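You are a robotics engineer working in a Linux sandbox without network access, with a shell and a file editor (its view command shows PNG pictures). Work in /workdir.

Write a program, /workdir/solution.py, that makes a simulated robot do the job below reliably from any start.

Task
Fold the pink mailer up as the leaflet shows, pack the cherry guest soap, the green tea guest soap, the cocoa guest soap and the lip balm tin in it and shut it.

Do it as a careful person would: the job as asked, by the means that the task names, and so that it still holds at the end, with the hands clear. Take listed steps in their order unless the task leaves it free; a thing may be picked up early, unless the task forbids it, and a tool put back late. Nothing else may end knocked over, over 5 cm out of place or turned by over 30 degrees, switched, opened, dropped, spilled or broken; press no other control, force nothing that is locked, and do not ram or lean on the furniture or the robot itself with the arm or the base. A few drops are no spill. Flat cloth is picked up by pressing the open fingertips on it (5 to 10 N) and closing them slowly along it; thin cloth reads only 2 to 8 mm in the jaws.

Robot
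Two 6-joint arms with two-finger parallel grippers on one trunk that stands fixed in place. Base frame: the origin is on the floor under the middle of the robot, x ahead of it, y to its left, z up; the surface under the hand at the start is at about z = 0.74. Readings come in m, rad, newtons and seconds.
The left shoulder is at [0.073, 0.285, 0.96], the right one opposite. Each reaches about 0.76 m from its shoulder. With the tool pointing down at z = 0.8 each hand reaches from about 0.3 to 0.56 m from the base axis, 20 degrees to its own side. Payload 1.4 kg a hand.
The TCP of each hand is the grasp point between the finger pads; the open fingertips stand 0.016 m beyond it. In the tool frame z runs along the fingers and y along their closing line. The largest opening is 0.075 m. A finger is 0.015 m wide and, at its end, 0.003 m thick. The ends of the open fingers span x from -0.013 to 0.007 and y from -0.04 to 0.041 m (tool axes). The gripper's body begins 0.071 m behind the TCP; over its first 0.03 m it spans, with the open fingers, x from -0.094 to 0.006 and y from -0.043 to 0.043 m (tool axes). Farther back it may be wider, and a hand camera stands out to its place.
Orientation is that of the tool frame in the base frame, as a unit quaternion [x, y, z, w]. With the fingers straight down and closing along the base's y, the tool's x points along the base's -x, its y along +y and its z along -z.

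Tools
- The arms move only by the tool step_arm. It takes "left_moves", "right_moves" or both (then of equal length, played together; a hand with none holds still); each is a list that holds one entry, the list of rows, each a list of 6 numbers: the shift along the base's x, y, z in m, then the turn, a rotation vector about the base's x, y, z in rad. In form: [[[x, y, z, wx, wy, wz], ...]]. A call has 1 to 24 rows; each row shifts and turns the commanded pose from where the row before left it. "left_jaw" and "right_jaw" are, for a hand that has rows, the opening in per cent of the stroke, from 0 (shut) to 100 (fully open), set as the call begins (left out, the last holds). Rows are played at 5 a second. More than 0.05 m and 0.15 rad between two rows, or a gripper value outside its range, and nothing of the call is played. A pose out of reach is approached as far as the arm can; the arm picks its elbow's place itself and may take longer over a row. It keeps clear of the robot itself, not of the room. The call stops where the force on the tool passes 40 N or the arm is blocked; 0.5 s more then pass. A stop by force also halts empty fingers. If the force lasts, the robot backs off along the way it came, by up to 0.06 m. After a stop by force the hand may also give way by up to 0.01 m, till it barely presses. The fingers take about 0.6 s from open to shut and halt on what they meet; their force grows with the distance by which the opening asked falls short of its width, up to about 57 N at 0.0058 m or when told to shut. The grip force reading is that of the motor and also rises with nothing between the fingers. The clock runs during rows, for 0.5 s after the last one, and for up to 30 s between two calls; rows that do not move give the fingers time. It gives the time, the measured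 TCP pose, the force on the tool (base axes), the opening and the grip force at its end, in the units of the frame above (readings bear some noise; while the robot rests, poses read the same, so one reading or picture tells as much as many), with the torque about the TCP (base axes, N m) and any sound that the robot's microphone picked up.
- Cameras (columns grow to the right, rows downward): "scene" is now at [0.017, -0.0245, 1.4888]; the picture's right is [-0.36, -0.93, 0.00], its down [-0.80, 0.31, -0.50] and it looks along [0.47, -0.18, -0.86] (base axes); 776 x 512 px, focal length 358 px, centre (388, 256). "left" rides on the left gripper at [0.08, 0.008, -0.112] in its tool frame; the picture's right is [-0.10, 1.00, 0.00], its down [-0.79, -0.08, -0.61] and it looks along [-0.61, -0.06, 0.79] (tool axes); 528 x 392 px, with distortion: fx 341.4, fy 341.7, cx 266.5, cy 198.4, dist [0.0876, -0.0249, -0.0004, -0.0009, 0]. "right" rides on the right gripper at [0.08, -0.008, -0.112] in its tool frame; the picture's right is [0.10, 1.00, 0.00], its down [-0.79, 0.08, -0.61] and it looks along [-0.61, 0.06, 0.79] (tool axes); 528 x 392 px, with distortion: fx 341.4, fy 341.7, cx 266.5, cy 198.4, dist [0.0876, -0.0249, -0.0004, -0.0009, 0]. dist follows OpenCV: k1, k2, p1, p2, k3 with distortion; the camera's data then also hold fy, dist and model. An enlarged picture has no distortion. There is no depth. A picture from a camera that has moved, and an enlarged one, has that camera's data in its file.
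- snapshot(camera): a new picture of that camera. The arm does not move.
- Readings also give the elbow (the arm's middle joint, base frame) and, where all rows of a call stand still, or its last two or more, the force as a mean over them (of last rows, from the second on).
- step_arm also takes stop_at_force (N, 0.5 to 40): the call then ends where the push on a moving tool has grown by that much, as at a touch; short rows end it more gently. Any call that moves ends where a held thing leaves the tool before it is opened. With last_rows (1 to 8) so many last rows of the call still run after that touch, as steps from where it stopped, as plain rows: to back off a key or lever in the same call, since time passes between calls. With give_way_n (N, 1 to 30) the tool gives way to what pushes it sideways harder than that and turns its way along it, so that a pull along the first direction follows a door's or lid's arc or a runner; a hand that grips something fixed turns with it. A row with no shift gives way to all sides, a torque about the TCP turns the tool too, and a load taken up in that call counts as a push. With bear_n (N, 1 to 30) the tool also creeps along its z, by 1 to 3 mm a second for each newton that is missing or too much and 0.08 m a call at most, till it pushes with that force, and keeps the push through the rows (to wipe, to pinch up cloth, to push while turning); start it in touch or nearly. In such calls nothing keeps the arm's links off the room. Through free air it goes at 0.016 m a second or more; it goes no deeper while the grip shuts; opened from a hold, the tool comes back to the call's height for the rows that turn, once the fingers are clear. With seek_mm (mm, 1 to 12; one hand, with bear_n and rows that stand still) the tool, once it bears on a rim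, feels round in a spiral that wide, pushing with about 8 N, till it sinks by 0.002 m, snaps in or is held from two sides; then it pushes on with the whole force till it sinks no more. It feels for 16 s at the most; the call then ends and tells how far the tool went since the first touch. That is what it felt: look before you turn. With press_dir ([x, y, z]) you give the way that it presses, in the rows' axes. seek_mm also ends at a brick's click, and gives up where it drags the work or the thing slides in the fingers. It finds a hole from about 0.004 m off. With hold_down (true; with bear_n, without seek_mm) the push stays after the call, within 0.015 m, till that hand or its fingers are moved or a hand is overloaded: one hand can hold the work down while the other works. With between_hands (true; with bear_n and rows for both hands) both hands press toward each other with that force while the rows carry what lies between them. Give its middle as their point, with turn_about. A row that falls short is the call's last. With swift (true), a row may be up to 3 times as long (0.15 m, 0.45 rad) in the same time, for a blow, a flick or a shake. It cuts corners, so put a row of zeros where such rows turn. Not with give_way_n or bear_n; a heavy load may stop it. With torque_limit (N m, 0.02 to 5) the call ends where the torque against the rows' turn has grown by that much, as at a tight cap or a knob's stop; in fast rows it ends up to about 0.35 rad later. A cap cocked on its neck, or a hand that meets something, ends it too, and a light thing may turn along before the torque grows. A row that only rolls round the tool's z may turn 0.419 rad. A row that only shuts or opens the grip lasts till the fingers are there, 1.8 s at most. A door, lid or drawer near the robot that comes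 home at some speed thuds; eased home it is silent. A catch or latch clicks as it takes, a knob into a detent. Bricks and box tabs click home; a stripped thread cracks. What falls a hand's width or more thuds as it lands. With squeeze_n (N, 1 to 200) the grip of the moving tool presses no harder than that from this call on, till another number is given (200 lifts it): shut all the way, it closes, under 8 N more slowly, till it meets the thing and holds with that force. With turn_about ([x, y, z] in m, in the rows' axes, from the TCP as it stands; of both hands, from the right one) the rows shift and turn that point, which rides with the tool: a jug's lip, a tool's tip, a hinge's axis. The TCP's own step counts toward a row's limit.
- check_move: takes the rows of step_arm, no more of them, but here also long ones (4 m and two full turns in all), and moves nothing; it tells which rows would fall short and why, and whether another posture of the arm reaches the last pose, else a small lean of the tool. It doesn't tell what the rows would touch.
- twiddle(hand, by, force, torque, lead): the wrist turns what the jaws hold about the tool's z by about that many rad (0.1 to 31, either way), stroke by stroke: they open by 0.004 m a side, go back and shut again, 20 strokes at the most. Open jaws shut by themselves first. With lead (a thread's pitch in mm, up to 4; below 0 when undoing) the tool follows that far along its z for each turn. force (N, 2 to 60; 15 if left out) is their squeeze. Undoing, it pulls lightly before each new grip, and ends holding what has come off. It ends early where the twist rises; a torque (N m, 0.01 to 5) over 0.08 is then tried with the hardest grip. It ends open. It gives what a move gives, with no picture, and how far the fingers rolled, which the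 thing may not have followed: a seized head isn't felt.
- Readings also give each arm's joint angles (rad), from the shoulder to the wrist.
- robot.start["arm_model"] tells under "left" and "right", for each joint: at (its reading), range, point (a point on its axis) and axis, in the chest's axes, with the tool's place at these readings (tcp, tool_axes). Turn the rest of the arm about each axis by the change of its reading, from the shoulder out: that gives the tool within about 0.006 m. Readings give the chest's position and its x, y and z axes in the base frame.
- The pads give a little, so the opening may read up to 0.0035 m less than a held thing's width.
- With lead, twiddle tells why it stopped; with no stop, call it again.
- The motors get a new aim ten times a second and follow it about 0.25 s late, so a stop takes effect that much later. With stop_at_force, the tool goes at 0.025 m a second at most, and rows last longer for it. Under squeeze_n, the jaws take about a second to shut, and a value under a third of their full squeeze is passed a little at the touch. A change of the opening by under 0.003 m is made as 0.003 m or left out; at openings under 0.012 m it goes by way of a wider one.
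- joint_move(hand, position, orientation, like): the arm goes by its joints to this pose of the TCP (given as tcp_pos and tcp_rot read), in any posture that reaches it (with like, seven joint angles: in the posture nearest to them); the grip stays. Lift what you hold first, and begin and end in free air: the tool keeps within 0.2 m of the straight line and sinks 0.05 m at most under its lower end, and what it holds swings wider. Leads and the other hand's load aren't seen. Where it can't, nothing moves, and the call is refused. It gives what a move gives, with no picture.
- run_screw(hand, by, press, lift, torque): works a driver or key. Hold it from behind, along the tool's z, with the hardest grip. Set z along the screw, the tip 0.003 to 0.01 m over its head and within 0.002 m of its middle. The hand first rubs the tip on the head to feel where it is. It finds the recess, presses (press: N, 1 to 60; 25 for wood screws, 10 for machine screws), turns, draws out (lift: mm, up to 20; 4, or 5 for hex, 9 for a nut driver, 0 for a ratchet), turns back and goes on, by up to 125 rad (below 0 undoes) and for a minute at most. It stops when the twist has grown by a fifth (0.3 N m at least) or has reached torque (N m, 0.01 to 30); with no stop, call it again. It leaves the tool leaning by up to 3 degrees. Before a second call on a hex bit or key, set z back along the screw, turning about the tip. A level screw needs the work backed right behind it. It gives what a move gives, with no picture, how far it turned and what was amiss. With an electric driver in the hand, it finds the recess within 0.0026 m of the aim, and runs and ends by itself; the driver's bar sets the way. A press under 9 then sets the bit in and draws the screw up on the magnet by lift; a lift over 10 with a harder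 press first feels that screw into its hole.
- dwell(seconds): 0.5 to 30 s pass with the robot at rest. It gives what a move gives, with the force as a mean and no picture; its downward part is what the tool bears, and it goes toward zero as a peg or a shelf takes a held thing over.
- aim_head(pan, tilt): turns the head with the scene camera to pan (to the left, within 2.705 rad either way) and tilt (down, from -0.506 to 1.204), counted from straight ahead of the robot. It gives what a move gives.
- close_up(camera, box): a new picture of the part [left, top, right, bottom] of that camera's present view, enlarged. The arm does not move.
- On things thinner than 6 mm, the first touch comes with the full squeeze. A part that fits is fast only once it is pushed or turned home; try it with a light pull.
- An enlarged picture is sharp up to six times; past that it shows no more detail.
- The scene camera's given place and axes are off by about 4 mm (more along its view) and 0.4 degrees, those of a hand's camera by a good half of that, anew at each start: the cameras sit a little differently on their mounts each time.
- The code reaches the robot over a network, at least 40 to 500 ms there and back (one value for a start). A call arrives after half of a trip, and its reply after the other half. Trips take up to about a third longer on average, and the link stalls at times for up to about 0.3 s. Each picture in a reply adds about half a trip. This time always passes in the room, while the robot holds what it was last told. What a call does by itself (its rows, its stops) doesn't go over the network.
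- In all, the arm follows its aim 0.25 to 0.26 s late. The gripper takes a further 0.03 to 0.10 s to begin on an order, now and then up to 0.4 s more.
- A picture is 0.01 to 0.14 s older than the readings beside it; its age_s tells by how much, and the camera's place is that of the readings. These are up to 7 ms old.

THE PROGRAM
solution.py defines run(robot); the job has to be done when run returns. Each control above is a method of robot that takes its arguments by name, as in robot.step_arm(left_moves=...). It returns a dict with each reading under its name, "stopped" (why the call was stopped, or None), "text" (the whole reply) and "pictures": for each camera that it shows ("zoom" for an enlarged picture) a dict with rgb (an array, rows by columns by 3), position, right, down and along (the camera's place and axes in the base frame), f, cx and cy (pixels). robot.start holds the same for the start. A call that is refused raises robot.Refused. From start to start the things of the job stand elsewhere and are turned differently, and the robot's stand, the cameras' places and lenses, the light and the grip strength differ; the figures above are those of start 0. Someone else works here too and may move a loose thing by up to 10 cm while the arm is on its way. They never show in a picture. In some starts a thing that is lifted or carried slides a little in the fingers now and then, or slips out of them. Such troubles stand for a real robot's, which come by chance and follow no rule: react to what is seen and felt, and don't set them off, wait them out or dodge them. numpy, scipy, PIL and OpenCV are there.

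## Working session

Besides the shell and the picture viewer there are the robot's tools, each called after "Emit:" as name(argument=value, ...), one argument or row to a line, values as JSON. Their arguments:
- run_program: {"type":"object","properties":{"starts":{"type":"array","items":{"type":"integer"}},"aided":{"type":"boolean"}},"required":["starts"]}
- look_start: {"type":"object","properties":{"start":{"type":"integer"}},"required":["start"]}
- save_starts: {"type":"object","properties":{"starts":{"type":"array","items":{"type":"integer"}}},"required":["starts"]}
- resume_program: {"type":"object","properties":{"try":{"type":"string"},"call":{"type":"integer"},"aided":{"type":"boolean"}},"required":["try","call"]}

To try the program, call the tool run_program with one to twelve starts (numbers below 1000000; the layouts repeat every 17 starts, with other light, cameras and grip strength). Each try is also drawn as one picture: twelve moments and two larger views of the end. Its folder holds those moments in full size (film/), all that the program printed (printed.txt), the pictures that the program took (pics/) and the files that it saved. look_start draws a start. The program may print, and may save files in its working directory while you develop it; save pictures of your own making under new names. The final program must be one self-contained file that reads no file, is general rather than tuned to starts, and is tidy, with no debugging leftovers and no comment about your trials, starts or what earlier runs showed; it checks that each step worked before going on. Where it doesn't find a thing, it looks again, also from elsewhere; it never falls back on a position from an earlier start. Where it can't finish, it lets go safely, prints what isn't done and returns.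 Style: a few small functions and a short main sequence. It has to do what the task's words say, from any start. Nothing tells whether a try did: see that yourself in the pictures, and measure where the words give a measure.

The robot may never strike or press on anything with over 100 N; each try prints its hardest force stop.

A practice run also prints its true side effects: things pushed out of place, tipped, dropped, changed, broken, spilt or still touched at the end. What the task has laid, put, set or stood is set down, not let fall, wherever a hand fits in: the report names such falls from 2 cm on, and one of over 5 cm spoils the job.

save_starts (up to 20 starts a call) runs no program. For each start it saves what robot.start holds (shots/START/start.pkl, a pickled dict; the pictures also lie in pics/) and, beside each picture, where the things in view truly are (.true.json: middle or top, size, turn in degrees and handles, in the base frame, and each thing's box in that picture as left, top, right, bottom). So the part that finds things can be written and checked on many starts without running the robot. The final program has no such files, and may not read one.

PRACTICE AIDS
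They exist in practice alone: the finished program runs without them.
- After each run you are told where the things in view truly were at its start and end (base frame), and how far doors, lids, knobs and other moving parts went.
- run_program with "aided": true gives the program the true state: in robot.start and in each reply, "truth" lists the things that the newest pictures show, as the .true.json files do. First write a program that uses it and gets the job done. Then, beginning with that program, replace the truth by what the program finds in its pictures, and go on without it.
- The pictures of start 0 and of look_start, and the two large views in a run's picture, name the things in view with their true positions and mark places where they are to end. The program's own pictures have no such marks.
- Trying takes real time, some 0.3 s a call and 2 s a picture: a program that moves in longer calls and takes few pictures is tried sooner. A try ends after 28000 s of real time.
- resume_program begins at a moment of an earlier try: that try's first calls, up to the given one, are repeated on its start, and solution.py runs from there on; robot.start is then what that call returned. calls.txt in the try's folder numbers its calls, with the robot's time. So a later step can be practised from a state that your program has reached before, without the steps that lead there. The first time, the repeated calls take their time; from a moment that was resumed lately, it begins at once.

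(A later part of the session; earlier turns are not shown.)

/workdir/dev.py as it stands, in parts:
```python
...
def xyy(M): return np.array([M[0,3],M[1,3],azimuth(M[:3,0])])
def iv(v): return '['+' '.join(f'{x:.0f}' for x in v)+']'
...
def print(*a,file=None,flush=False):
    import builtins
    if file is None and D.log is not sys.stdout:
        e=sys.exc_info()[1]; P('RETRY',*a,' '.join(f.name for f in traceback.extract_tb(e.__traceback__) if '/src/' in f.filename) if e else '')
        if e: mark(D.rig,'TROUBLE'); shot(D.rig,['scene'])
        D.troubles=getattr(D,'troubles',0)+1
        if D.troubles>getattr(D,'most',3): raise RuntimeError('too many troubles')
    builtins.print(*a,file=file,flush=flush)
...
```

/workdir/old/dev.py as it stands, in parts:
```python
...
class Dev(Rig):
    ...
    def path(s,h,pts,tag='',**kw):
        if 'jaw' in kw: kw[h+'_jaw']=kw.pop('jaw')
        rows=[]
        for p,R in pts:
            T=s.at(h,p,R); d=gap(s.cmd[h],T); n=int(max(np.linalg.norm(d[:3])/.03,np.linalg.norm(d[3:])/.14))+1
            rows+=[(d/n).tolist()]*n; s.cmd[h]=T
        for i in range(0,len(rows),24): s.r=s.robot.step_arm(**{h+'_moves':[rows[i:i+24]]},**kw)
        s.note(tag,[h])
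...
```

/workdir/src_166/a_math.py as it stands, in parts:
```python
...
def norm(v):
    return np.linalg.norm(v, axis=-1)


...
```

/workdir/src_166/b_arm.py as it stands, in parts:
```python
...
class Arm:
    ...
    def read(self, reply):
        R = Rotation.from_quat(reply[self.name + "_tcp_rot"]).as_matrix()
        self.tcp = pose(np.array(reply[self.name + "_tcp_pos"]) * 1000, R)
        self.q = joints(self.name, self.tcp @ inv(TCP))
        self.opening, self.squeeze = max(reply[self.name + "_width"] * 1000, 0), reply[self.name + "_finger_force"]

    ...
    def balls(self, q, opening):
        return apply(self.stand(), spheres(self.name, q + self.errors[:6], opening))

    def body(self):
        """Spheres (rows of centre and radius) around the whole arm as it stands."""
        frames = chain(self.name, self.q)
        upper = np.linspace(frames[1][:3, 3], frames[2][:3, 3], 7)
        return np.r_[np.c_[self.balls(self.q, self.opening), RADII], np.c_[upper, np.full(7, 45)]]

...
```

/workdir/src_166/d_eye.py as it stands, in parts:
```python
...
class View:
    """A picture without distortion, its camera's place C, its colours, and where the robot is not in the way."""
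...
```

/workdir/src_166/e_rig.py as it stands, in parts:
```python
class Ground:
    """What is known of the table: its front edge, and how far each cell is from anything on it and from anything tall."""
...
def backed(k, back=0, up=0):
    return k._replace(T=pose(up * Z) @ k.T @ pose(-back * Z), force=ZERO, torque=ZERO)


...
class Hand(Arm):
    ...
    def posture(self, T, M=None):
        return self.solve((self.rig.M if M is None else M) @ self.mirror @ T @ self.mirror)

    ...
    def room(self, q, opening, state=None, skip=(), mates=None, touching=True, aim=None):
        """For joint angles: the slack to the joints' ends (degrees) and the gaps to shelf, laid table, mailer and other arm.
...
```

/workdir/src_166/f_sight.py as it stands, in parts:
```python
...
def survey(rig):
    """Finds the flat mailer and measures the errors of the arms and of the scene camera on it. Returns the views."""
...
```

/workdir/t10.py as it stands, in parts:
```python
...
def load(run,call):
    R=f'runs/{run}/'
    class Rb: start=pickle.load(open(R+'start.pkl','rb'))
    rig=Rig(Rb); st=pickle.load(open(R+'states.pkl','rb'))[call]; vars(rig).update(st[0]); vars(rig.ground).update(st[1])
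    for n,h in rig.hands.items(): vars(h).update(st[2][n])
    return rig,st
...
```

View /workdir/pics/m.png

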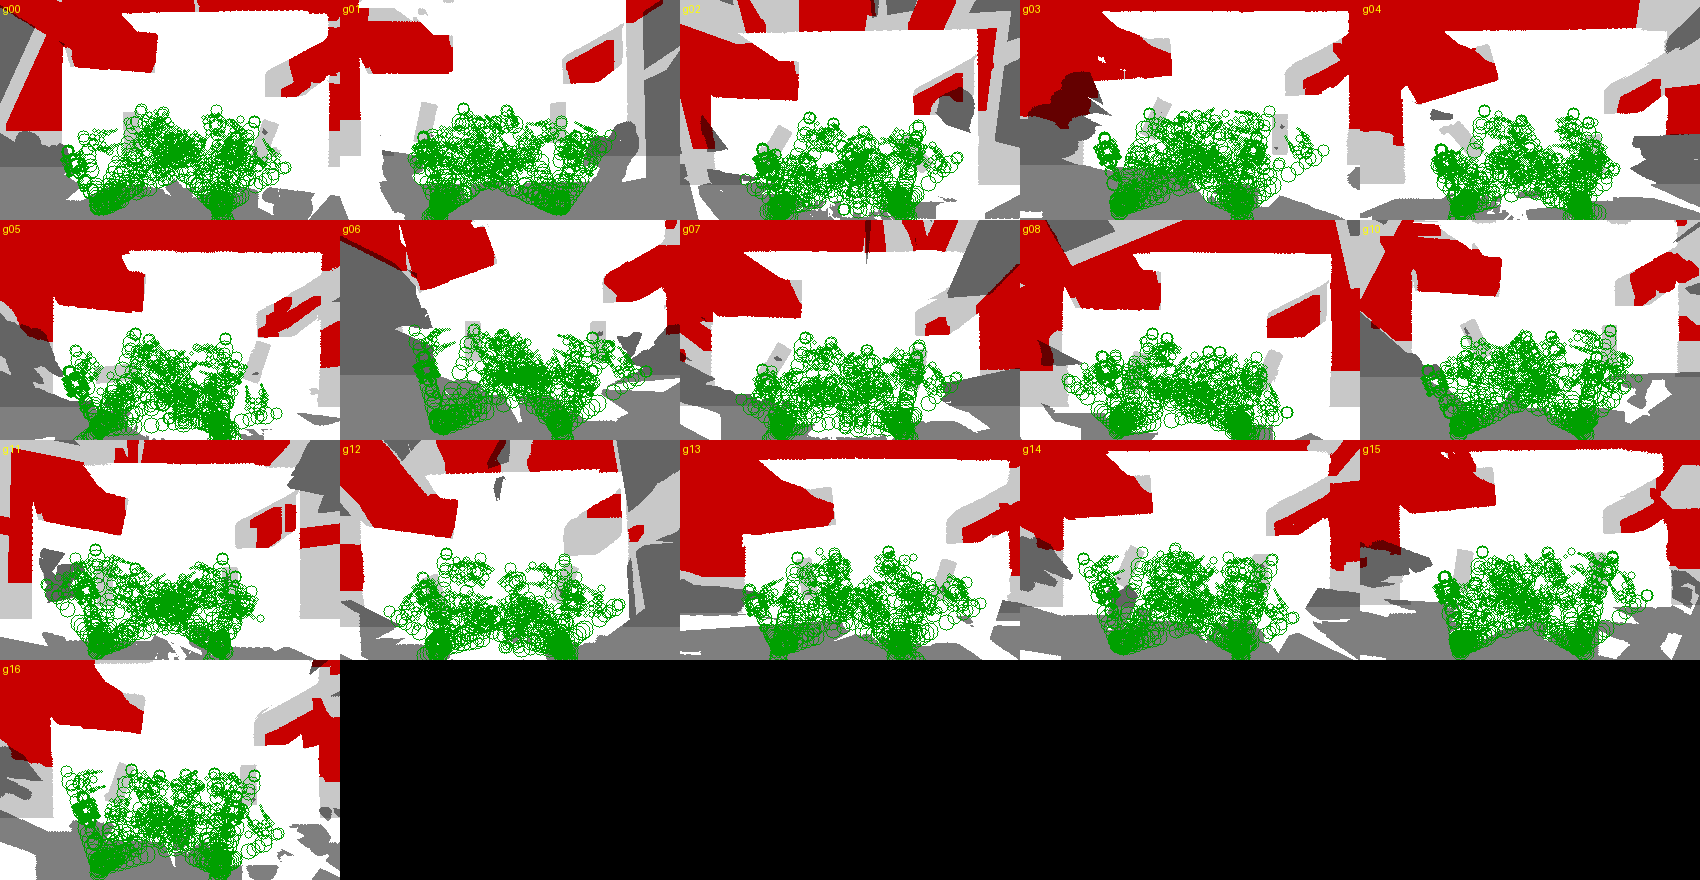

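```bash
cd /workdir; cat > t23.py <<'E'
exec(open('t10.py').read().split("if __name__")[0])
M,items,vs=pickle.load(open('runs/166_start234/survey.pkl','rb'))
p,C,_=vs[-1]
def on(u,v,z=740):
    d=C[:3,:3]@[(u-p['cx'])/p['f'],(v-p['cy'])/p['f'],1]; return C[:3,3]+d*(z-C[2,3])/d[2]
print('floor line',[iv(on(u,v,0)) for u,v in ((0,415),(100,392),(203,368))],'table',[iv(on(u,v)) for u,v in ((278,180),(340,173),(395,167))])
import glob
for R in sorted(glob.glob('runs/16[256]_start*'),key=lambda R:int(R.split('start')[1])%17):
    if not os.path.exists(R+'/survey.pkl'): continue
    M,items,vs=pickle.load(open(R+'/survey.pkl','rb'))
    out=[]
    for some in (vs[-1:],vs):
        g=Ground()
        for p,C,b in some: g.add(View(p,C,b),M)
        empty=g.bare[0]>0.15*g.seen[0]
        cols=np.flatnonzero(empty.sum(0)>20)
        out.append((int(cols[0]*5-900),int(cols[-1]*5-900)))
    print(int(R.split('start')[1])%17,R[5:],iv(xyy(M)),out,out[1][1]-round(M[1,3]))
E
python3 t23.py; grep -l leant runs/1[56]*/log.txt runs/1[56]*/survey.txt
```

```text
floor line ['[-813 495 0]', '[-485 501 0]', '[-123 510 0]'] table ['[228 492 740]', '[429 474 740]', '[612 456 740]']
0 165_start221 [456 -182 -6] [(-845, 485), (-850, 485)] 667
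0 166_start221 [456 -182 -6] [(-845, 485), (-845, 485)] 667
0 162_start204 [456 -182 -6] [(-845, 475), (-850, 475)] 657
1 162_start205 [467 54 23] [(-635, 695), (-635, 695)] 641
1 165_start222 [468 53 23] [(-635, 695), (-635, 695)] 642
2 166_start206 [306 -39 -17] [(-690, 510), (-690, 640)] 679
2 162_start19 [306 -40 -17] [(-685, 645), (-695, 645)] 685
2 165_start206 [306 -39 -17] [(-690, 605), (-690, 650)] 689
3 166_start241 [435 -198 16] [(-795, 475), (-845, 475)] 673
4 166_start242 [370 -62 -25] [(-595, 580), (-735, 580)] 642
5 165_start226 [289 -125 -1] [(-795, 530), (-805, 530)] 655
5 165_start209 [289 -124 -1] [(-805, 525), (-805, 525)] 649
5 166_start209 [289 -123 -1] [(-805, 525), (-805, 525)] 648
5 166_start226 [289 -125 -1] [(-795, 530), (-805, 530)] 655
6 162_start6 [478 -180 -1] [(-600, 490), (-830, 495)] 675
6 166_start227 [478 -180 -1] [(-820, 360), (-835, 400)] 580
7 162_start24 [301 -37 -20] [(-625, 635), (-695, 635)] 672
7 166_start228 [301 -36 -20] [(-600, 630), (-700, 640)] 676
8 165_start212 [310 -73 4] [(-755, 575), (-760, 580)] 653
8 162_start25 [309 -73 4] [(-750, 575), (-755, 585)] 658
8 166_start229 [310 -74 4] [(-755, 575), (-760, 585)] 659
10 166_start231 [469 -97 -23] [(-790, 535), (-795, 535)] 632
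10 162_start27 [469 -96 -23] [(-790, 535), (-795, 545)] 641
11 162_start28 [386 -43 -26] [(-695, 550), (-700, 625)] 668
11 165_start215 [385 -43 -26] [(-700, 635), (-700, 635)] 678
12 162_start12 [318 45 -42] [(-645, 690), (-645, 690)] 645
13 166_start234 [386 -164 4] [(-830, 475), (-850, 475)] 639
14 165_start218 [414 -112 -19] [(-725, 580), (-750, 580)] 692
15 165_start219 [454 -88 29] [(-755, 395), (-755, 595)] 683
15 162_start32 [454 -87 29] [(-735, 595), (-735, 595)] 682
16 165_start220 [439 -132 -4] [(-800, 535), (-800, 540)] 672
16 162_start16 [437 -133 -4] [(-790, 545), (-790, 545)] 678
16 166_start220 [439 -132 -4] [(-800, 535), (-800, 540)] 672
runs/162_start24/log.txt
runs/165_start206/log.txt
runs/165_start220/log.txt
runs/166_start206/log.txt
runs/166_start234/log.txt
runs/162_start25/survey.txt
runs/166_start229/survey.txt
runs/166_start234/survey.txt
```

```bash
cd /workdir; for f in runs/162_start24/log.txt runs/165_start206/log.txt runs/165_start220/log.txt runs/166_start206/log.txt runs/162_start25/survey.txt runs/166_start229/survey.txt; do echo "## $f"; grep -A1 -B1 leant $f | cut -c1-200; done; grep -n "ground\.\|\.edge\b" src/*.py | cut -c1-200; cat mocksum.sh
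```

```text
## runs/162_start24/log.txt
345 track  153/0.95 moved [-0 -0 0] err [ 0.4  0.4 -0.5]  
   NOTE the left forearm leant on something, up to 6 N
346 pack_goods/pack l[-19 7 51]P[1 1 -4]w41.8/12  green[383 -52 797 261 2]
## runs/165_start206/log.txt
172 track  237/0.90 moved [0 1 0] err [0.2 1.4 0.1]  
   NOTE the right forearm leant on something, up to 15 N
173 stand_walls/prop_walls r[65 84 62]P[-6 1 2]w50.4/0 
   NOTE the right forearm leant on something, up to 12 N
174 stand_walls/prop_walls r[35 101 19]P[-2 1 -2]w50.3/0  M[370 -11 -3 0]
## runs/165_start220/log.txt
321 track  135/0.78 moved [0 0 -0] err [-0.2 -0.7 -0.3]  
   NOTE the left forearm leant on something, up to 7 N
322 pack_goods/pack l[-20 6 46]P[0 1 -1]w41.8/10 L=-1 green[383 -62 792 260 1]
## runs/166_start206/log.txt
176 track  240/0.92 moved [1 0 0] err [ 0.9  0.8 -0.4]  
   NOTE the right forearm leant on something, up to 8 N
177 stand_walls/prop_walls r[55 89 49]P[-5 1 3]w50.4/0 
   NOTE the right forearm leant on something, up to 8 N
178 stand_walls/prop_walls r[34 105 18]P[-1 0 -2]w50.4/1 
## runs/162_start25/survey.txt
   OFF l [-2.1  0.2  0.9 -1.5 -0.7  0.8]
   NOTE the left forearm leant on something, up to 11 N
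25 calibrate/travel l[92 444 153]P[-3 8 3] 
   RENEW l calibrate/travel [-2.1  0.2  0.9 -1.5 -0.7  0.8] [-2.   0.3  0.4 -0.8 -0.4  0.4] 
   NOTE the left forearm leant on something, up to 8 N
28 park/travel l[27 426 186]P[0 0 2] 
## runs/166_start229/survey.txt
3 park/travel l[-100 351 188]P[0 -0 1]  M[317 -68 5 0]
   NOTE the left forearm leant on something, up to 10 N
25 calibrate/travel l[86 446 153]P[-3 5 3] 
   RENEW l calibrate/travel [-1.4  0.8  0.1 -0.4 -0.5  0.3] [-1.4  0.8  0.  -0.4 -0.5  0.3] 
   NOTE the left forearm leant on something, up to 5 N
28 park/travel l[24 427 185]P[0 0 3] 
src/e_rig.py:9:        self.edge, self.distances = 0.0, np.full((2, 220, 340), 200.0)
src/e_rig.py:30:        self.edge = 5.0 * row
src/e_rig.py:183:            gaps[2] = np.minimum(gaps[2], (self.rig.ground.gap(balls) - radii).min(-1))
src/g_moves.py:97:    gaps, inset = rig.ground.gap(apply(places, rim)).min(1), apply(places, corners[0])[..., 0].min(1) - rig.ground.edge
src/g_moves.py:120:        cost += 0.4 * np.where(tips[..., 2] < TABLE + 5, np.maximum(rig.ground.edge + 20 - tips[..., 0], 0), 0).max(1)
src/z_main.py:7:        rig.ground.add(view, rig.M)
src/z_main.py:8:    rig.ground.settle(rig.goods.values())
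python3 mock.py "$@" 2>&1 | python3 -c "
import sys,re
out=[]
for l in sys.stdin:
    if l.startswith('#####'): print(' '.join(out)); out=[l.strip()[6:]+':']; drags=0
    elif 'place' in l:
        m=re.search(r'place (.) (\[.*?\]) -> (\[.*?\]) (\S+)',l); out.append(f'{m[1]}{float(m[4]):.0f}')
    elif '!' in l: out.append(re.sub(r'\s+',' ',l.strip())[2:70])
    elif 'FAILED' in l or 'Error' in l or 'File' in l: out.append(l.strip()[:200])
    elif ' sim ' in l: out.append(l.split()[1]+'s')
print(' '.join(out))
"
```

```bash
cd /workdir; grep -B12 -A8 leant runs/166_start206/log.txt | cut -c1-190; grep -B8 -A4 leant runs/165_start220/log.txt | cut -c1-190;  grep -n -A32 "^def prop_" src/h_walls.py src/i_sides.py | cut -d- -f3- | cut -c1-200
```

```text
159 fold_ear/push_round r[-43 69 19]P[-2 -2 -1] rfe=154
160 fold_ear/push_round r[-42 69 19]P[-2 -2 -1] 
161 fold_ear/push_round r[-38 146 79]P[-0 1 3] rfe=88
=== 161 fold_ear right t=270 real=473
   sweep r 30>-100 30>-100 30>-100 30>-100 30>-100 30>-100 30>-80 30>-80 40>-80 40>-80 40>-80 40>-80 [35 141 29 10 45]
165 track  308/0.94 moved [0 -0 0] err [ 0.7  0.3 -0.4]  
166 fold_ear/push_round r[56 66 30]P[1 -3 -2] rbe=158 B=65
167 fold_ear/push_round r[56 66 30]P[1 -2 -2] 
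168 fold_ear/push_round r[35 147 86]P[-0 1 2] rbe=91
171 track  403/0.92 moved [-1 0 -0] err [ 0.2  0.4 -0.6] rbe91(91) rfe89(88) 
=== 171 prop_walls right t=288 real=519
176 track  240/0.92 moved [1 0 0] err [ 0.9  0.8 -0.4]  
   NOTE the right forearm leant on something, up to 8 N
177 stand_walls/prop_walls r[55 89 49]P[-5 1 3]w50.4/0 
   NOTE the right forearm leant on something, up to 8 N
178 stand_walls/prop_walls r[34 105 18]P[-1 0 -2]w50.4/1 
179 stand_walls/prop_walls r[35 106 17]P[2 -0 -10]w50.5/1 
180 stand_walls/prop_walls r[37 103 17]P[-1 1 -6]w5.0/0 
181 prop_walls/withdraw l[-65 20 36]P[-0 -0 -1]w2.4/59 
182 prop_walls/withdraw l[-65 20 36]P[-0 -0 -1]w30.4/0 F=90
183 prop_walls/withdraw l[-67 88 80]P[-0 1 2]w30.4/0 
186 track  309/0.95 moved [-0 -1 -0] err [ 0.8  0.9 -0.7] B64(65) 
   sweep l 20>-80 20>-100 30>-120 20>-100 [12 253 26 10 99]
   choose l pick/pack_keys 10.7 0>0 [15 152 20 0 99]
314 pack/pick l[-61 237 40]P[0 1 -4]w69.6/0 
315 pack/pick l[-66 240 12]P[0 0 -4]w69.6/0 
316 pack/pick l[-66 240 11]P[0 0 -2]w41.8/10 
317 pack/pick l[-68 240 88]P[0 -0 2]w41.8/10  green[379 174 833 -67 2]
318 arrive/travel l[-50 38 172]P[-0 -0 1]w41.8/10  green[360 -24 919 269 7]
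319 arrive/travel l[-23 14 98]P[-0 0 3]w41.8/10  green[383 -54 844 261 1]
321 track  135/0.78 moved [0 0 -0] err [-0.2 -0.7 -0.3]  
   NOTE the left forearm leant on something, up to 7 N
322 pack_goods/pack l[-20 6 46]P[0 1 -1]w41.8/10 L=-1 green[383 -62 792 260 1]
323 pack_goods/pack l[-23 13 15]P[0 1 -0]w41.8/10  green[381 -56 762 260 1]
324 pack_goods/pack l[-25 16 6]P[1 0 -3]w41.8/10  green[379 -53 753 259 1]
325 pack_goods/pack l[-22 14 5]P[1 0 -3]w50.6/0  M[397 -71 -11 0] cherr[437 -27 752 265 0]
src/i_sides.py:35:def prop_jobs(hand):
    return [(hand, PROP), (hand, key((75, 144, 26), tilt(0, 0, 50))), (hand.mate, carry(hand.mate)),
            (hand.mate, key((120, 110, 100), tilt(0, 5, 45)))]


def side_jobs(hand):
    keys = [*flap_keys()[:2], *flap_keys()[3::2], roll_keys()[0], roll_keys()[3], close_keys()[-1]]
    return [(hand, k) for k in keys] + [(hand.mate, k) for k in (carry(hand.mate), tipped(hand.mate))]


def fold_ear(hand, name, end):
    """Pushes an ear round and beyond, so that it stays square. A back wall that is not held gives way meanwhile."""
    first, back = hand.angle(name), hand.angle("back")
    give = end > 0 and hand.mate.held == "front"
    push_round(hand, name, [(angle, end * (64 + height), 99.8 + out, push, off, back + give * more)
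                            for angle, height, out, push, off, more in (
        (first, 26, 44, 0, 9, 0), (first + 20, 25, 44, 2, 0, 5), (max(55, first + 30), 24, 44, 2, 0, 8),
        (max(85, first + 40), 24, 44, 2, 0, 6), (122, 20, 44, 1.5, 0, -3), (156, 18, 42, 1.5, 0, -13))], 3, "back")


def fold_ears(hand):
    for least in (79, 68, 68):
        ears = [(name, end) for name, end in (("front_ear", -1), ("back_ear", 1)) if hand.angle(name) < least]
        if not ears:
            return
        for name, end in ears:
            fold_ear(hand, name, end)
        inspect(hand, front_ear=20, back_ear=20)
    raise Trouble(f"the {hand.name} ears do not stay in")


def keep_hold(hand):
    """The hand has clamped a side of the box, and holds it from now on."""

src/i_sides.py:90:def prop_walls(hand):
    """Holds front and back wall square with one hand: its palm keeps the front ear down, and its fingers clamp the back ear
    while the other hand pushes the lid upright."""
    mate = hand.mate
    arrive(hand, backed(PROP, up=70))
    hand.do(backed(PROP, up=10), step=20)
    hand.do(backed(PROP, up=4), keep=1, step=8)
    hand.bear(PROP._replace(force=-14 * Z), step=8, turn=0.05)
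    hand.go(jaw=5.5, rest=3)
    mate.withdraw(jaw=30, aside=45, back=55)
    clear = stand_lid(mate)
    hand.go(jaw=0, rest=4, squeeze_n=200)
    mate.do(clear)
    hand.expect(lid=1, front=90, back_ear=90, front_ear=90)
    inspect(mate, back=8)
    require(1 < hand.opening < 5 and 84 < hand.angle("back") < 91, "the walls do not stand square")
    keep_hold(hand)


def raise_flap(hand):
    """The other hand tips the box so that the fingers get under the side flap."""
    mate, (outside, beneath, *keys) = hand.mate, flap_keys()
    arrive(hand, backed(outside, up=15))
    mate.bear(tipped(mate))
    hand.do(outside, beneath)
    press_down(mate, step=15)
    for k in keys:
        hand.do(k, step=15)
    hand.do(straddle(12, 111, 102, 75, 45, 5), jaw=75)
    hand.expect(outer=84, top=3, inner=3)
    track(hand.rig, [look(hand.rig, hand), overview(hand.rig)], {hand.own("outer"): 25})
    require(hand.angle("outer") > 60, f"the {hand.name} flap does not come up")
```

```bash
cd /workdir; cat src/j_goods.py; cat tv.py | head -30
```

```text
# The goods: their place on the box's floor, and their colour and its spread as red, blue and light of a view.
TIN = "lip balm tin"
SLOTS = {"cherry soap": (29, 44), "green tea soap": (-21, 10), "cocoa soap": (29, -44), TIN: (-22, -52)}
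COLOURS = {"cherry soap": [(0.47, 0.14, -0.1), (0.11, 0.15, 0.8)], "green tea soap": [(-0.14, -0.51, 0.1), (0.25, 0.25, 0.9)],
           "cocoa soap": [(0.34, -0.21, -0.6), (0.13, 0.1, 0.55)], TIN: [(0.85, 0.3, -0.75), (0.4, 0.28, 0.75)]}
BAND = [(0.06, -0.05, 0.3), (0.14, 0.14, 0.65)]
BOARD, THICK = 8, 18
PLAN = grid(np.arange(150, 800, 2.5), np.arange(-750, 750, 2.5), [TABLE + THICK]).reshape(260, 600, 3)
PATCH = 2.5 * grid(np.arange(-20, 21), np.arange(-20, 21), [0]).reshape(41, 41, 3)


def likeness(view, colour):
    d = sum(((image - middle) / spread) ** 2 for image, middle, spread in zip((view.red, view.blue, view.light), *colour))
    return 1 / (1 + d * d)


def average(image, *zones):
    """For each place, a sum of the image's means over zones around it, each given with its factor."""
    return cv2.filter2D(image, -1, np.float32(sum(factor * zone / zone.sum() for factor, zone in zones)))


def soap_scores(own, band, yaw):
    """How much each place, seen from above, is like the middle of a soap with its white band."""
    u, v, _ = abs(PATCH @ rot(Z, yaw)).transpose(2, 0, 1)
    r = np.maximum(u - 31, v - 21)
    ring, ends, middle = ramp(r, 2, 5) * (r < 11), ramp(r, 1.2, -1.2) * ramp(u, 12, 15), ramp(r, 1.2, -1.2) * ramp(u, 15, 12)
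    scores = average(own, (1, ends), (-1, ring)), average(band, (1, middle), (-0.7, ring), (-0.5, ends))
    return np.minimum(*scores) + 0.3 * np.maximum(*scores)


def tin_scores(own, white):
    """The same for the tin: a red disc within a bright rim."""
    r = norm(PATCH)
    rings = np.array([[average(white, (1, ramp(norm(PATCH - rot(Z, a) @ X * radius), 2.6, 0))) for a in range(0, 360, 30)]
                      for radius in (17.5, 13, 23)])
    rim = ramp(rings[0] - rings[1:].max(0), 0, 0.25).mean(0)
    return np.maximum(average(own, (1, ramp(r, 17, 15)), (-2, ramp(r, 18, 21) * (r < 27))), 0) + 1.2 * rim - 0.2


def spot(name, views, level):
    """Where the pictures show this thing best, if it lies so high above the table: the middle of its underside, and a score."""
    sums = np.zeros((3, *PLAN.shape[:2]), np.float32)
    for view in views:
        points = apply(inv(view.C), PLAN + level * Z)
        weight = view.sample(view.free, points) * (points[..., 2] > 60) * (view.f * (view.C[2, 3] - TABLE) / norm(points) ** 2) ** 2
        white = view.light - view.red if name == TIN else likeness(view, BAND)
        sums += weight * [view.sample(image, points) for image in (likeness(view, COLOURS[name]), white, view.free)]
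    images, yaws = sums[:2] / (sums[2] + 0.01), [0] if name == TIN else range(0, 180, 6)
    scores = np.array([tin_scores(*images) if name == TIN else soap_scores(*images, yaw) for yaw in yaws])
    k, i, j = np.unravel_index(scores.argmax(), scores.shape)
    return pose(PLAN[i, j] + (level - THICK) * Z, rot(Z, yaws[k])), scores.max()


def in_box(rig, T):
    return (abs((inv(rig.M) @ T)[:2, 3]) < [55, 88]).all()


def sight(rig, name, view):
    """Notes the thing's place if the view shows it: on its board, on the bare table or in the box."""
    T, score = spot(name, [view], BOARD)
    around = apply(inv(view.C) @ T, [[rot(Z, a) @ [37, 0, -4] for a in range(0, 360, 20)]])
    level = CARD if in_box(rig, T) else 0 if view.sample(view.wood, around).mean() > 0.4 else BOARD
    if level != BOARD:
        T, score = spot(name, [view], level)
    if score > 0.42:
        rig.goods[name] = T
    return score > 0.42


def find(rig, name):
    """Looks for the thing where it was seen last, then all over the table."""
    last, tried = rig.goods[name][:3, 3], []
    for target in (last, last, *sorted(grid([330, 480], [-440, -220, 0, 220, 440], [TABLE]), key=lambda p: norm(p - last))):
        hand = rig.hands["left" if target[1] > rig.M[1, 3] / 2 else "right"]
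        if sight(rig, name, view_from(hand, target, avoid=tried)):
            return
        tried = [hand.q]
    raise Trouble(f"the {name} is not found")


def pack_keys(hand, name):
    """Keys to hover before the thing, take it, lift it, hold it over its slot and lay it there; and their cost.
    The jaws close across a soap, and in the box from front to back."""
    rig = hand.rig
    yaw, pitch, way, lean = np.radians(grid(range(0, 360, 20 if name == TIN else 180), range(-20, 41, 5), (-90, 90), range(0, 25, 6)).T)
    grip = pose(5 * Z, turns(1, -pitch) @ DOWN)
    taken = Key(hand.local(rig.goods[name] @ pose(ZERO, turns(2, yaw)) @ grip), ZERO, ZERO, ZERO, 70, {})
    slot = pose([*SLOTS[name], CARD] + np.outer(18 * np.sin(lean), Z), turns(1, -lean) @ turns(2, way))
    laid = Key(hand.local(rig.M @ slot @ grip), ZERO, ZERO, ZERO, 42, {})
    cost = 4 * lean + abs(pitch - 0.1) + 0.3 * norm(hand.posture(backed(taken, 55).T) - hand.q)
    return hand.choose([backed(taken, 55), taken, backed(taken, up=85), backed(laid, up=90), laid], cost, mates=())[::2]


def pick(hand, name, width):
    """Takes and lifts the thing after a close look; returns the key that lays it in its slot as it is held."""
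    for attempt in range(4):
        hover, taken, lifted, _, laid = pack_keys(hand, name)[0]
        if attempt and norm((hand.posture(hover.T) - hand.aim) * WEIGHTS) < 0.4:
            break
        hand.travel(hand.posture(hover.T), hover.jaw)
        require(attempt < 3 and sight(hand.rig, name, look(hand.rig, hand)), f"the {name} is not where it was")
    hand.do(backed(taken, 24), keep=0.5, step=20)
    hand.do(taken, keep=1, step=10)
    hand.go(jaw=0, rest=5, squeeze_n=15)
    require(abs(hand.opening - width) < 3.5, f"the {name} is not gripped")
    laid = laid._replace(T=laid.T @ pose((inv(taken.T) @ hand.place())[:3, 3] * [1, 0, 1]), jaw=None)
    hand.fetched = hand.command(lifted), hand.command(taken)
    hand.do(lifted, keep=1)
    require(abs(hand.opening - width) < 5, f"the {name} has slipped out")
    return laid


def pack(rig, name):
    hand, width = min(rig.hands.values(), key=lambda hand: pack_keys(hand, name)[1]), 37 if name == TIN else 41.5
    laid = pick(hand, name, width)
    arrive(hand, backed(laid, up=90))
    for up, keep in ((35, 0.5), (10, 1)):
        require(abs(hand.opening - width) < 5, f"the {name} has slipped out")
        hand.do(backed(laid, up=up), keep=keep, step=20)
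    hand.do(laid._replace(force=-2 * Z), keep=1, step=5)
    hand.go(jaw=width + 9, rest=2)
    hand.fetched, rig.goods[name] = None, rig.M @ pose([*SLOTS[name], CARD])
    hand.do(backed(laid, 35), backed(laid, 35, 70), keep=0.7)
    hand.idle = True
    if not sight(rig, name, look(rig, hand)):
        find(rig, name)
    require(in_box(rig, rig.goods[name]), f"the {name} is not in the box")


def put_back(hand):
    """Sets what the hand still carries down where it was taken."""
    above, down = hand.fetched
    if hand.opening > 30:
        hand.travel(above)
        hand.go(down, step=12)
    hand.fetched = None


def pack_goods(rig):
    for name in SLOTS:
        if name not in rig.packed:
            find(rig, name)
            if not in_box(rig, rig.goods[name]):
                pack(rig, name)
            rig.packed.append(name)
exec(open('/workdir/dev.py').read())
out=[]
for f in sys.argv[1:]:
    r,n=f.split(':'); before,M,ang,seen,mt,gauge,loose,vs=pickle.load(open(f'runs/{r}/track{int(n):03d}.pkl','rb'))
    for i,v in enumerate(vs):
        cv2.imwrite(f'/tmp/{n}_{i}.png',v[0]['rgb'][...,::-1]); out.append(f'/tmp/{n}_{i}.png')
os.system(f'python3 mont.py m {2 if len(out)<5 else 4} {700 if len(out)<5 else 390} '+' '.join(out))
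```

```bash
cd /workdir; grep -n "^PROP" src/*.py; cat > t24.py <<'E'
exec(open('t10.py').read().split("if __name__")[0])
for run,call in (('166_start206',171),):
    rig,st=load(run,call); h=rig.hands['right']
    print(iv(xyy(rig.M)))
    for up in (70,40,10,0):
        q=h.posture(backed(PROP,up=up).T); b=h.balls(q,50); m=h.mate
        print(up,iv(np.degrees(q)),iv(h.room(q,50,{})))
        k=np.flatnonzero(BALLS[:,0]<6); print('  ',[iv(b[i]) for i in k])
        mb=m.body(); d=norm(b[:,None]-mb[:,:3])-RADII[:,None]-mb[:,3]; i,j=np.unravel_index(d.argmin(),d.shape); print('   mate',d.min().round(),BALLS[i],iv(mb[j]))
        print('   fore',(d[k].min()).round())
    items=pickle.load(open(f'runs/{run}/survey.pkl','rb'))[1]; print({k:iv(v) for k,v in items.items()})
E
python3 t24.py; grep -n "=== " runs/166_start206/log.txt | head -14;  ls runs/166_start206/film; sed -n 176,179p runs/166_start206/calls.txt
```

```text
src/i_sides.py:7:PROP = key((-35, 100, 65), tilt(0, 54), ZERO, PALM, jaw=50)
[336 -20 -1]
70 [41 8 146 -17 32 28] [29 34 81 32 4]
   ['[292 -82 1020]', '[277 -96 1038]', '[218 -149 1025]', '[197 -167 1069]', '[177 -184 1123]', '[157 -200 1178]']
   mate 13.0 [  3. -73.   0.  78.  30.   0.] [298 -11 1005 30]
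   fore 13.0
40 [41 16 148 -26 32 28] [27 34 51 29 -5]
   ['[292 -82 990]', '[277 -96 1008]', '[218 -149 995]', '[202 -162 1042]', '[189 -173 1100]', '[177 -183 1157]']
   mate 4.0 [  3. -73.   0.  78.  30.   0.] [305 -20 981 30]
   fore 4.0
10 [41 24 149 -35 32 28] [26 35 21 18 -12]
   ['[292 -82 960]', '[277 -95 978]', '[218 -149 965]', '[208 -157 1014]', '[202 -161 1073]', '[196 -165 1133]']
   mate 7.0 [  3. -73.   0.  78.  30.   0.] [305 -20 981 30]
   fore 7.0
0 [41 27 149 -38 32 28] [26 38 11 8 -12]
   ['[292 -82 950]', '[277 -95 968]', '[218 -149 955]', '[210 -155 1004]', '[206 -157 1064]', '[203 -159 1124]']
   mate 11.0 [  3. -73.   0.  78.  30.   0.] [305 -20 981 30]
   fore 11.0
{'cherry guest soap': '[330 339 757 -31 0]', 'green tea guest soap': '[415 287 757 -31 0]', 'cocoa guest soap': '[363 -349 757 220 0]', 'order board': '[373 313 744 -31 0]', 'sample board': '[325 -381 744 220 0]', 'lip balm tin': '[287 -413 757 220 0]'}
1:=== 0 survey t=0 real=0
3:=== 54 lay_out t=83 real=102
34:=== 86 take_front_wall left t=128 real=163
48:=== 104 break_back_crease left t=159 real=203
54:=== 109 raise_back_wall right t=171 real=231
55:=== 109 hold_box left t=171 real=231
67:=== 122 raise_front_wall left t=188 real=275
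89:=== 147 raise_front_wall left t=238 real=385
92:=== 149 hold_box left t=242 real=394
98:=== 155 fold_ear right t=249 real=424
104:=== 161 fold_ear right t=270 real=473
111:=== 171 prop_walls right t=288 real=519
134:=== 204 hold_box right t=336 real=619
141:=== 211 fold_ear left t=344 real=640
00_0s.png
01_38s.png
02_80s.png
03_107s.png
04_152s.png
05_216s.png
06_305s.png
07_424s.png
08_593s.png
09_702s.png
10_824s.png
11_923s.png
176 297.9 s close_up
177 299.6 s step_arm
178 301.1 s step_arm
179 302.7 s step_arm
```

```bash
cd /workdir; sed -n 48,100p runs/166_start206/log.txt | cut -c1-200; cat src/g_moves.py
```

```text
=== 104 break_back_crease left t=159 real=203
105 hold_front/break_back_crease l[7 43 148]P[1 0 1]w2.2/59 B=67 F=3 M[412 -64 -31 67]
106 break_back_crease/withdraw r[115 1 64]P[0 1 1] B=60 L=4 F=5 M[418 -68 -31 64]
107 park/travel r[96 307 190]P[-0 0 -2] B=59 M[420 -69 -31 64]
108 hold_front/break_back_crease l[-59 42 74]P[-2 -0 -2]w2.2/58 B=28 F=25 M[395 -53 -31 23]
109 hold_front/break_back_crease l[-82 44 22]P[-1 0 -4]w2.3/59 F=47 M[382 -44 -31 0]
=== 109 raise_back_wall right t=171 real=231
=== 109 hold_box left t=171 real=231
   place r [378 -36 -31] -> [378 -36 -43] 0.9 [20 107 24 99] [19 64 33 99] rim [45 56 41]
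110 hold_box/shift l[-68 62 26]P[-1 -1 -2]w2.3/59 F=45 M[385 -45 -42 1]
111 hold_box/shift l[-80 45 26]P[-1 -1 -2]w2.3/59  M[383 -46 -42 1]
112 hold_box/press_down l[-83 43 21]P[-2 0 -7]w2.3/59 F=47 M[381 -45 -43 0]
115 track  453/0.76 moved [3 -3 1] err [-0.3  0.5  0.1] B28(28) 
   sweep r 80>-100 80>-100 70>-100 70>-100 70>-120 50>-120 40>-140 40>-160 50>-160 60>-140 [9 105 21 4 99]
117 arrive/travel r[205 157 96]P[-0 1 1] L=0
119 track  418/0.84 moved [1 -0 -0] err [0.2 0.3 0.1]  
120 stand_walls/raise_back_wall l[-86 56 79]P[-3 0 3]w2.2/59 lo=7 lt=4 li=4 F=24 M[383 -43 -42 22]
121 stand_walls/raise_back_wall r[189 77 85]P[1 -2 1] 
122 stand_walls/raise_back_wall l[-87 49 23]P[4 -1 -6]w2.2/59 lo=1 lt=1 B=40 rw=4 F=45 M[387 -39 -41 0]
=== 122 raise_front_wall left t=188 real=275
123 raise_back_wall/raise_front_wall l[-62 50 32]P[-1 -1 -5]w2.2/59 li=1 L=2 F=89 M[392 -43 -41 0]
124 raise_back_wall/raise_front_wall l[-60 50 33]P[-0 -1 -5]w2.2/59 
125 raise_back_wall/pin_floor l[-61 51 33]P[0 -1 -5] B=38 F=46 M[400 -42 -43 2]
126 pin_floor/touch_down l[-68 42 16]P[-0 0 -0] 
127 pin_floor/touch_down l[-69 44 9]P[-0 -0 -4] 
128 raise_back_wall/pin_floor l[-70 44 7]P[-2 0 -10] B=42 M[400 -42 -43 0]
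130 track  277/0.86 moved [20 3 -0] err [0.9 0.2 0. ] B44(42) F44(46) 
   sweep r 80>-100 70>-100 70>-100 70>-120 60>-120 50>-120 40>-120 40>-120 50>-120 [17 93 20 4 22]
131 stand_walls/raise_back_wall r[166 92 65]P[-2 -4 -2] rw=6 M[402 -41 -42 0]
132 stand_walls/raise_back_wall r[58 70 98]P[-4 -2 -2] B=95 rw=2 M[401 -39 -42 0]
133 stand_walls/raise_back_wall r[130 85 92]P[1 -1 0] B=62
134 raise_back_wall/regain_front_wall l[-75 44 22]P[1 0 3] B=58 M[405 -33 -46 0]
135 raise_back_wall/regain_front_wall l[-58 43 37]P[-0 0 -2]w2.6/32 B=61 rw=4 F=88 M[419 -33 -44 0]
136 regain_front_wall/press_down l[-60 44 35]P[-1 0 -11]w2.6/31 
137 stand_walls/raise_back_wall r[90 79 105]P[-2 -1 0] B=81
138 stand_walls/raise_back_wall r[58 71 100]P[-4 -3 -3] B=99 rw=2
139 stand_walls/raise_back_wall r[27 68 81]P[-4 -2 -4] B=119 L=-2 F=68 M[417 -31 -44 0]
140 stand_walls/raise_back_wall r[1 65 57]P[-3 -2 -6] rbe=-7 B=139 L=7 F=50 M[415 -27 -43 0]
141 stand_walls/raise_back_wall r[0 65 57]P[-3 -2 -6] 
142 stand_walls/raise_back_wall r[103 100 105]P[1 2 3] rbe=-1 B=79 L=1
147 track  398/0.86 moved [15 15 -0] err [ 0.8  0.6 -0.5] B80(79) 
=== 147 raise_front_wall left t=238 real=385
148 stand_walls/raise_front_wall l[-67 22 36]P[-1 0 -2]w2.4/59 F=90
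149 stand_walls/raise_front_wall l[-65 22 37]P[0 -0 -3]w2.4/59 
=== 149 hold_box left t=242 real=394
   place r [417 -21 -43] -> [327 -21 -1] 25.6 [25 30 11 99] [43 52 19 99] rim [57 63 46 43 41 40 38 30 28]
150 hold_box/shift l[-122 -83 36]P[-2 -1 0]w2.4/59 B=70 L=-1 F=87 M[337 -26 -2 0]
151 hold_box/shift l[-58 21 36]P[-3 1 2]w2.4/59 
152 hold_box/press_down l[-59 23 35]P[-1 0 -10]w2.4/59  M[335 -26 -1 0]
155 track  370/0.96 moved [10 1 -0] err [ 0.6  0.4 -0.5] B69(70) 
=== 155 fold_ear right t=249 real=424
   sweep r 20>-100 20>-100 20>-80 30>-80 30>-80 30>-80 30>-80 30>-80 30>-80 30>-80 30>-80 30>-100 [27 52 37 9 37]
158 track  284/0.91 moved [0 -0 0] err [ 0.6  0.3 -0.5]  


# Corners of the two shut fingers, and the ways in which a hand may press down with them.
FINGERS = np.array([(x, side * y, z) for z, back, y in ((0, -6, 3), (-10, -14, 4), (-20, -23, 5.5), (-30, -31, 7), (-42, -41, 11),
                                                        (-55, -52, 15), (-70, -75, 20)) for x in (back, 6) for side in (1, -1)])
PALM = np.array([6.0, 0, -87])
PRESSING = ANY_WAY[ANY_WAY[:, 2, 2] < -0.63][::2]


def under(hand, names, spot, push, off=0, **state):
    """Every way to lay the shut fingers against the outer face of a panel (and those level with it), with a cost for each."""
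    T = hand.panel(names[0], **state)
    ways = T[:3, :3].T @ ANY_WAY
    points = [*spot, 0] + FINGERS @ ways.transpose(0, 2, 1)
    sides = [PRISMS.get("left_" + name, PRISMS.get(name))[:8] for name in names]
    within = np.min([(points[..., :2] @ planes[:, :2].T + planes[:, 3]).max(-1) for planes in sides], 0) < 2
    depth = np.where(within, points[..., 2], 0).max(1) + off
    k = key(apply(T, [*spot, 0] - np.outer(depth, Z)), ANY_WAY, push * T[:3, 2], **state)
    return k, np.where(ways[:, 2, 2] > -0.72, depth / 40, 99)


def sweep(hand, stages, most=180, **options):
    """One key of each stage, so that the hand has room all along and turns little, and by most degrees at a time."""
    ways, total, last = None, None, None
    for k, cost in stages:
        q = hand.posture(k.T)
        some = np.flatnonzero((np.minimum(q - LOW, HIGH - q).min(1) > 0.08) & (cost < 99) | (len(q) == 1))
        require(len(some), f"the {hand.name} hand does not reach there")
        q, R = q[some], k.T[some, :3, :3].reshape(-1, 9)
        cost = cost[some] + worry(hand.room(q, k.jaw, k.state, **options))
        if ways is None:
            ways, total = some[:, None], cost
        else:
            steps = 1.5 * ((q * q).sum(1)[:, None] + (last[0] ** 2).sum(1) - 2 * q @ last[0].T) + total
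            steps += 50 * (R @ last[1].T < 1 + 2 * np.cos(np.radians(most)))
            ways, total = np.c_[ways[steps.argmin(1)], some], cost + steps.min(1)
        last = q, R
    return [k._replace(T=k.T[i]) for (k, _), i in zip(stages, ways[total.argmin()])]


def push_round(hand, name, table, seconds, follower="lid"):
    """Folds a small flap by pushing from behind, holds it so that the crease sets, and goes back the same way.
    The table has rows of its angle, the spot on it, the force, the distance from it, and the angle of a crease that gives way."""
    table = np.array(table, float)
    table = np.insert(table, range(1, len(table)), (table[1:] + table[:-1]) / 2, 0)
    stages = [under(hand, [name], spot, push, off, **{name: angle, follower: other}) for angle, *spot, push, off, other in table]
    keys = sweep(hand, [(backed(stages[0][0], 35), stages[0][1]), *stages], 23)
    arrive(hand, keys[0])
    hand.do(*keys[1:], step=20, rest=5 * seconds)
    hand.do(*map(backed, keys[-2:4:-1]), backed(keys[5], 30, 35))
    hand.expect(**{name: 0.56 * table[-1, 0]})


def touch_down(hand, k):
    """Sets the fingertips down gently, from just above the key."""
    hand.do(backed(k, up=9), keep=0.5)
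    hand.do(k._replace(force=-4 * Z), step=4, turn=0.02)


def pinch(spot, heading, flip):
    """Poses in the flat drawing that hold the card by its faces, the fingers pointing along heading."""
    along = turns(2, np.radians(heading)) @ X
    across = np.multiply.outer(flip, Z)
    return pose(np.insert(np.float64(spot), 2, CARD / 2, -1), np.stack([np.cross(across, along), across, along], -1))


def carry(hand, force=ZERO, torque=ZERO, point=ZERO, **state):
    """The key in which the hand has its panel when the creases stand so."""
    return Key(hand.panel(hand.held, **state) @ hand.grip, np.asarray(force, float), point, np.asarray(torque, float), 3, state)


def note_grip(hand, name, **state):
    """Checks that the fingers are shut on the card, and notes where they have it."""
    require(0.8 < hand.opening < 4.5, f"the {hand.name} hand does not hold the {name} panel")
    T = inv(hand.panel(name, **state)) @ hand.place()
    hand.held, hand.grip = name, pinch(T[:2, 3], azimuth(T[:3, 2]), np.sign(T[2, 1]))
    return hand.grip


def take(hand, name, grips, states=({},), cost=0):
    """Takes a standing panel by its faces, with that one of the grips that leaves most room in all the states."""
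    keys = [Key(hand.panel(name, **state) @ grips, ZERO, ZERO, ZERO, 3, state) for state in states]
    keys = hand.choose([backed(keys[0], 48)._replace(jaw=45), *keys], cost, skip=[name, PANELS[name][0]])[0]
    arrive(hand, keys[0])
    hand.do(keys[1], step=20)
    hand.go(jaw=0, rest=2, squeeze_n=200)
    note_grip(hand, name, **states[0])


def slides(rig):
    """Places to which the mailer may be slid, with the cost of getting there past the things about it and of lying there;
    and for each the number of the place before it on the way, which is negative for the present one."""
    moves, here = grid(range(-120, 200, 15), range(-150, 151, 15), range(-42, 43, 6)), [*rig.M[:2, 3], azimuth(rig.M[:3, 0])]
    places, start = pose(TABLE * Z) @ slide(*(here + moves).T), norm(moves).argmin()
    corners = [apply(T, np.insert(PANELS[name][3], 2, 0, 1)) for name, T in frames(np.eye(4), rig.angles).items()]
    rim = np.concatenate([*corners, MAILER.edges(panels(np.eye(4), rig.angles))[0][::9]])
    gaps, inset = rig.ground.gap(apply(places, rim)).min(1), apply(places, corners[0])[..., 0].min(1) - rig.ground.edge
    toll = 0.003 + (np.maximum(45 - np.minimum(gaps, inset + 20), 0) / 70) ** 4
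    for hand in rig.hands.values():
        if hand.held:
            toll += 0.002 * worry(hand.room(hand.posture(carry(hand).T, places), 3, mates=()))
    i, j = KDTree(moves / [15, 15, 6]).query_pairs(1.8, output_type="ndarray").T
    steps = coo_matrix((norm((moves[i] - moves[j]) * [1, 1, 2.5]) * (toll[i] + toll[j]), (i, j)), (len(moves), len(moves)))
    cost, before = csgraph.dijkstra(steps, False, start, True)
    cost += 0.03 * np.maximum(40 - gaps, 0) + 0.4 * (np.maximum(min(20, gaps[start] + 12) - gaps, 0) + np.maximum(15 - inset, 0))
    return places, cost + 99 * ((abs(here + moves - [410, 0, 0]) > [100, 999, 46]).any(1) & moves.any(1)), before


def best_way(rig, jobs, effort=0.3, together=True):
    """The way to the place where the mailer leaves the hands most room for these (hand, key) jobs; and the cost."""
    everywhere, cost, before = slides(rig)
    some = cost.argsort()[:1500]
    places, cost = everywhere[some], cost[some] + effort * (before[some] >= 0)
    for hand in dict(jobs):
        keys = [k for h, k in jobs if h is hand]
        mates = [(hand.mate.posture(carry(hand.mate).T, places), 3)] if together and hand.mate.held else ()
        rooms = [hand.room(hand.posture(k.T, places), k.jaw, mates=mates) for k in keys]
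        cost += worry(np.min(rooms, 0))
        tips = apply(places @ hand.mirror, [k.T[:3, 3] for k in keys])
        cost += 0.4 * np.where(tips[..., 2] < TABLE + 5, np.maximum(rig.ground.edge + 20 - tips[..., 0], 0), 0).max(1)
    way = [some[cost.argmin()]]
    while before[way[0]] >= 0:
        way.insert(0, before[way[0]])
    return everywhere[way[1:]], cost.min()


def drag(rig, way):
    """Draws the flat mailer along the way, with a fingertip of each hand pressed on it; it follows about half as far."""
    hands, keys, goal = list(rig.hands.values()), {}, way[-1]
    for hand in hands:
        k = key((30, 125, 2), PRESSING, -4 * Z)
        there = k._replace(T=hand.local(goal) @ k.T)
        keys[hand] = hand.choose([k, there], 4 * abs(PRESSING[:, 1, 2] + 0.2), mates=())[0][0]
    for hand in hands:
        arrive(hand, backed(keys[hand], up=30))
    for hand in hands:
        touch_down(hand, keys[hand])
    for hand, k in keys.items():
        keys[hand] = k._replace(T=hand.place(), force=k.force + 2 * unit(apply(hand.local(goal), k.T[:3, 3]) - k.T[:3, 3]))
    way = np.concatenate([between(A, B, 8 // len(way) + 1) for A, B in zip([rig.M, *way], way)])
    rig.play({hand: [hand.command(k, M) for M in way] for hand, k in keys.items()}, rest=1)
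    rig.M = between(rig.M, goal, 2)[0]
    for hand in hands:
        hand.withdraw(up=40)
    if not track(rig, [*(look(rig, hand) for hand in hands), overview(rig)]):
        inspect(hands[0])


def let_go(hand):
    """Opens the fingers and takes them clear: back along themselves off a pinched panel or from under a flap, else upward."""
    upward = hand.held in ("base", None) and hand.place()[1, 3] < 120
    hand.withdraw(jaw=max(hand.opening + 15, 40), back=0 if upward else 55, up=75 if upward else 0)
    hand.idle = True


def press_down(hand, **options):
    hand.bear(carry(hand, -16 * Z, point=0.6 * PALM) if hand.held == "base" else carry(hand, -12 * Z), **options)


def shift(hand, way):
    """Slides the mailer by the wall that the hand holds, and makes up for how far the hand trails."""
    if len(way):
        hand.go(*[hand.command(carry(hand, -2 * Z), M) for M in way], step=15)
        hand.rig.M = way[-1]
        hand.do(carry(hand), keep=1, step=15)


def tipped(hand, **state):
    """The key in which the hand has the box tipped toward its own side."""
    if hand.held == "base":
        return carry(hand, -5 * Z, -200 * X, 0.6 * PALM, roll=-13)
    return carry(hand, 0.5 * Z, -50 * X, roll=-18, lift=45, **state)


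def hold_box(hand, jobs, **loose):
    """Has the hand slide the box that it holds to the best place for the other hand's jobs, and press it down there."""
    shift(hand, best_way(hand.rig, jobs(hand.mate))[0])
    press_down(hand)
    inspect(hand.mate, **loose)
    if hand.locked:
        hand.grip = hand.place()
    elif hand.held == "base":
        press_down(hand)
    else:
        note_grip(hand, hand.held)
```

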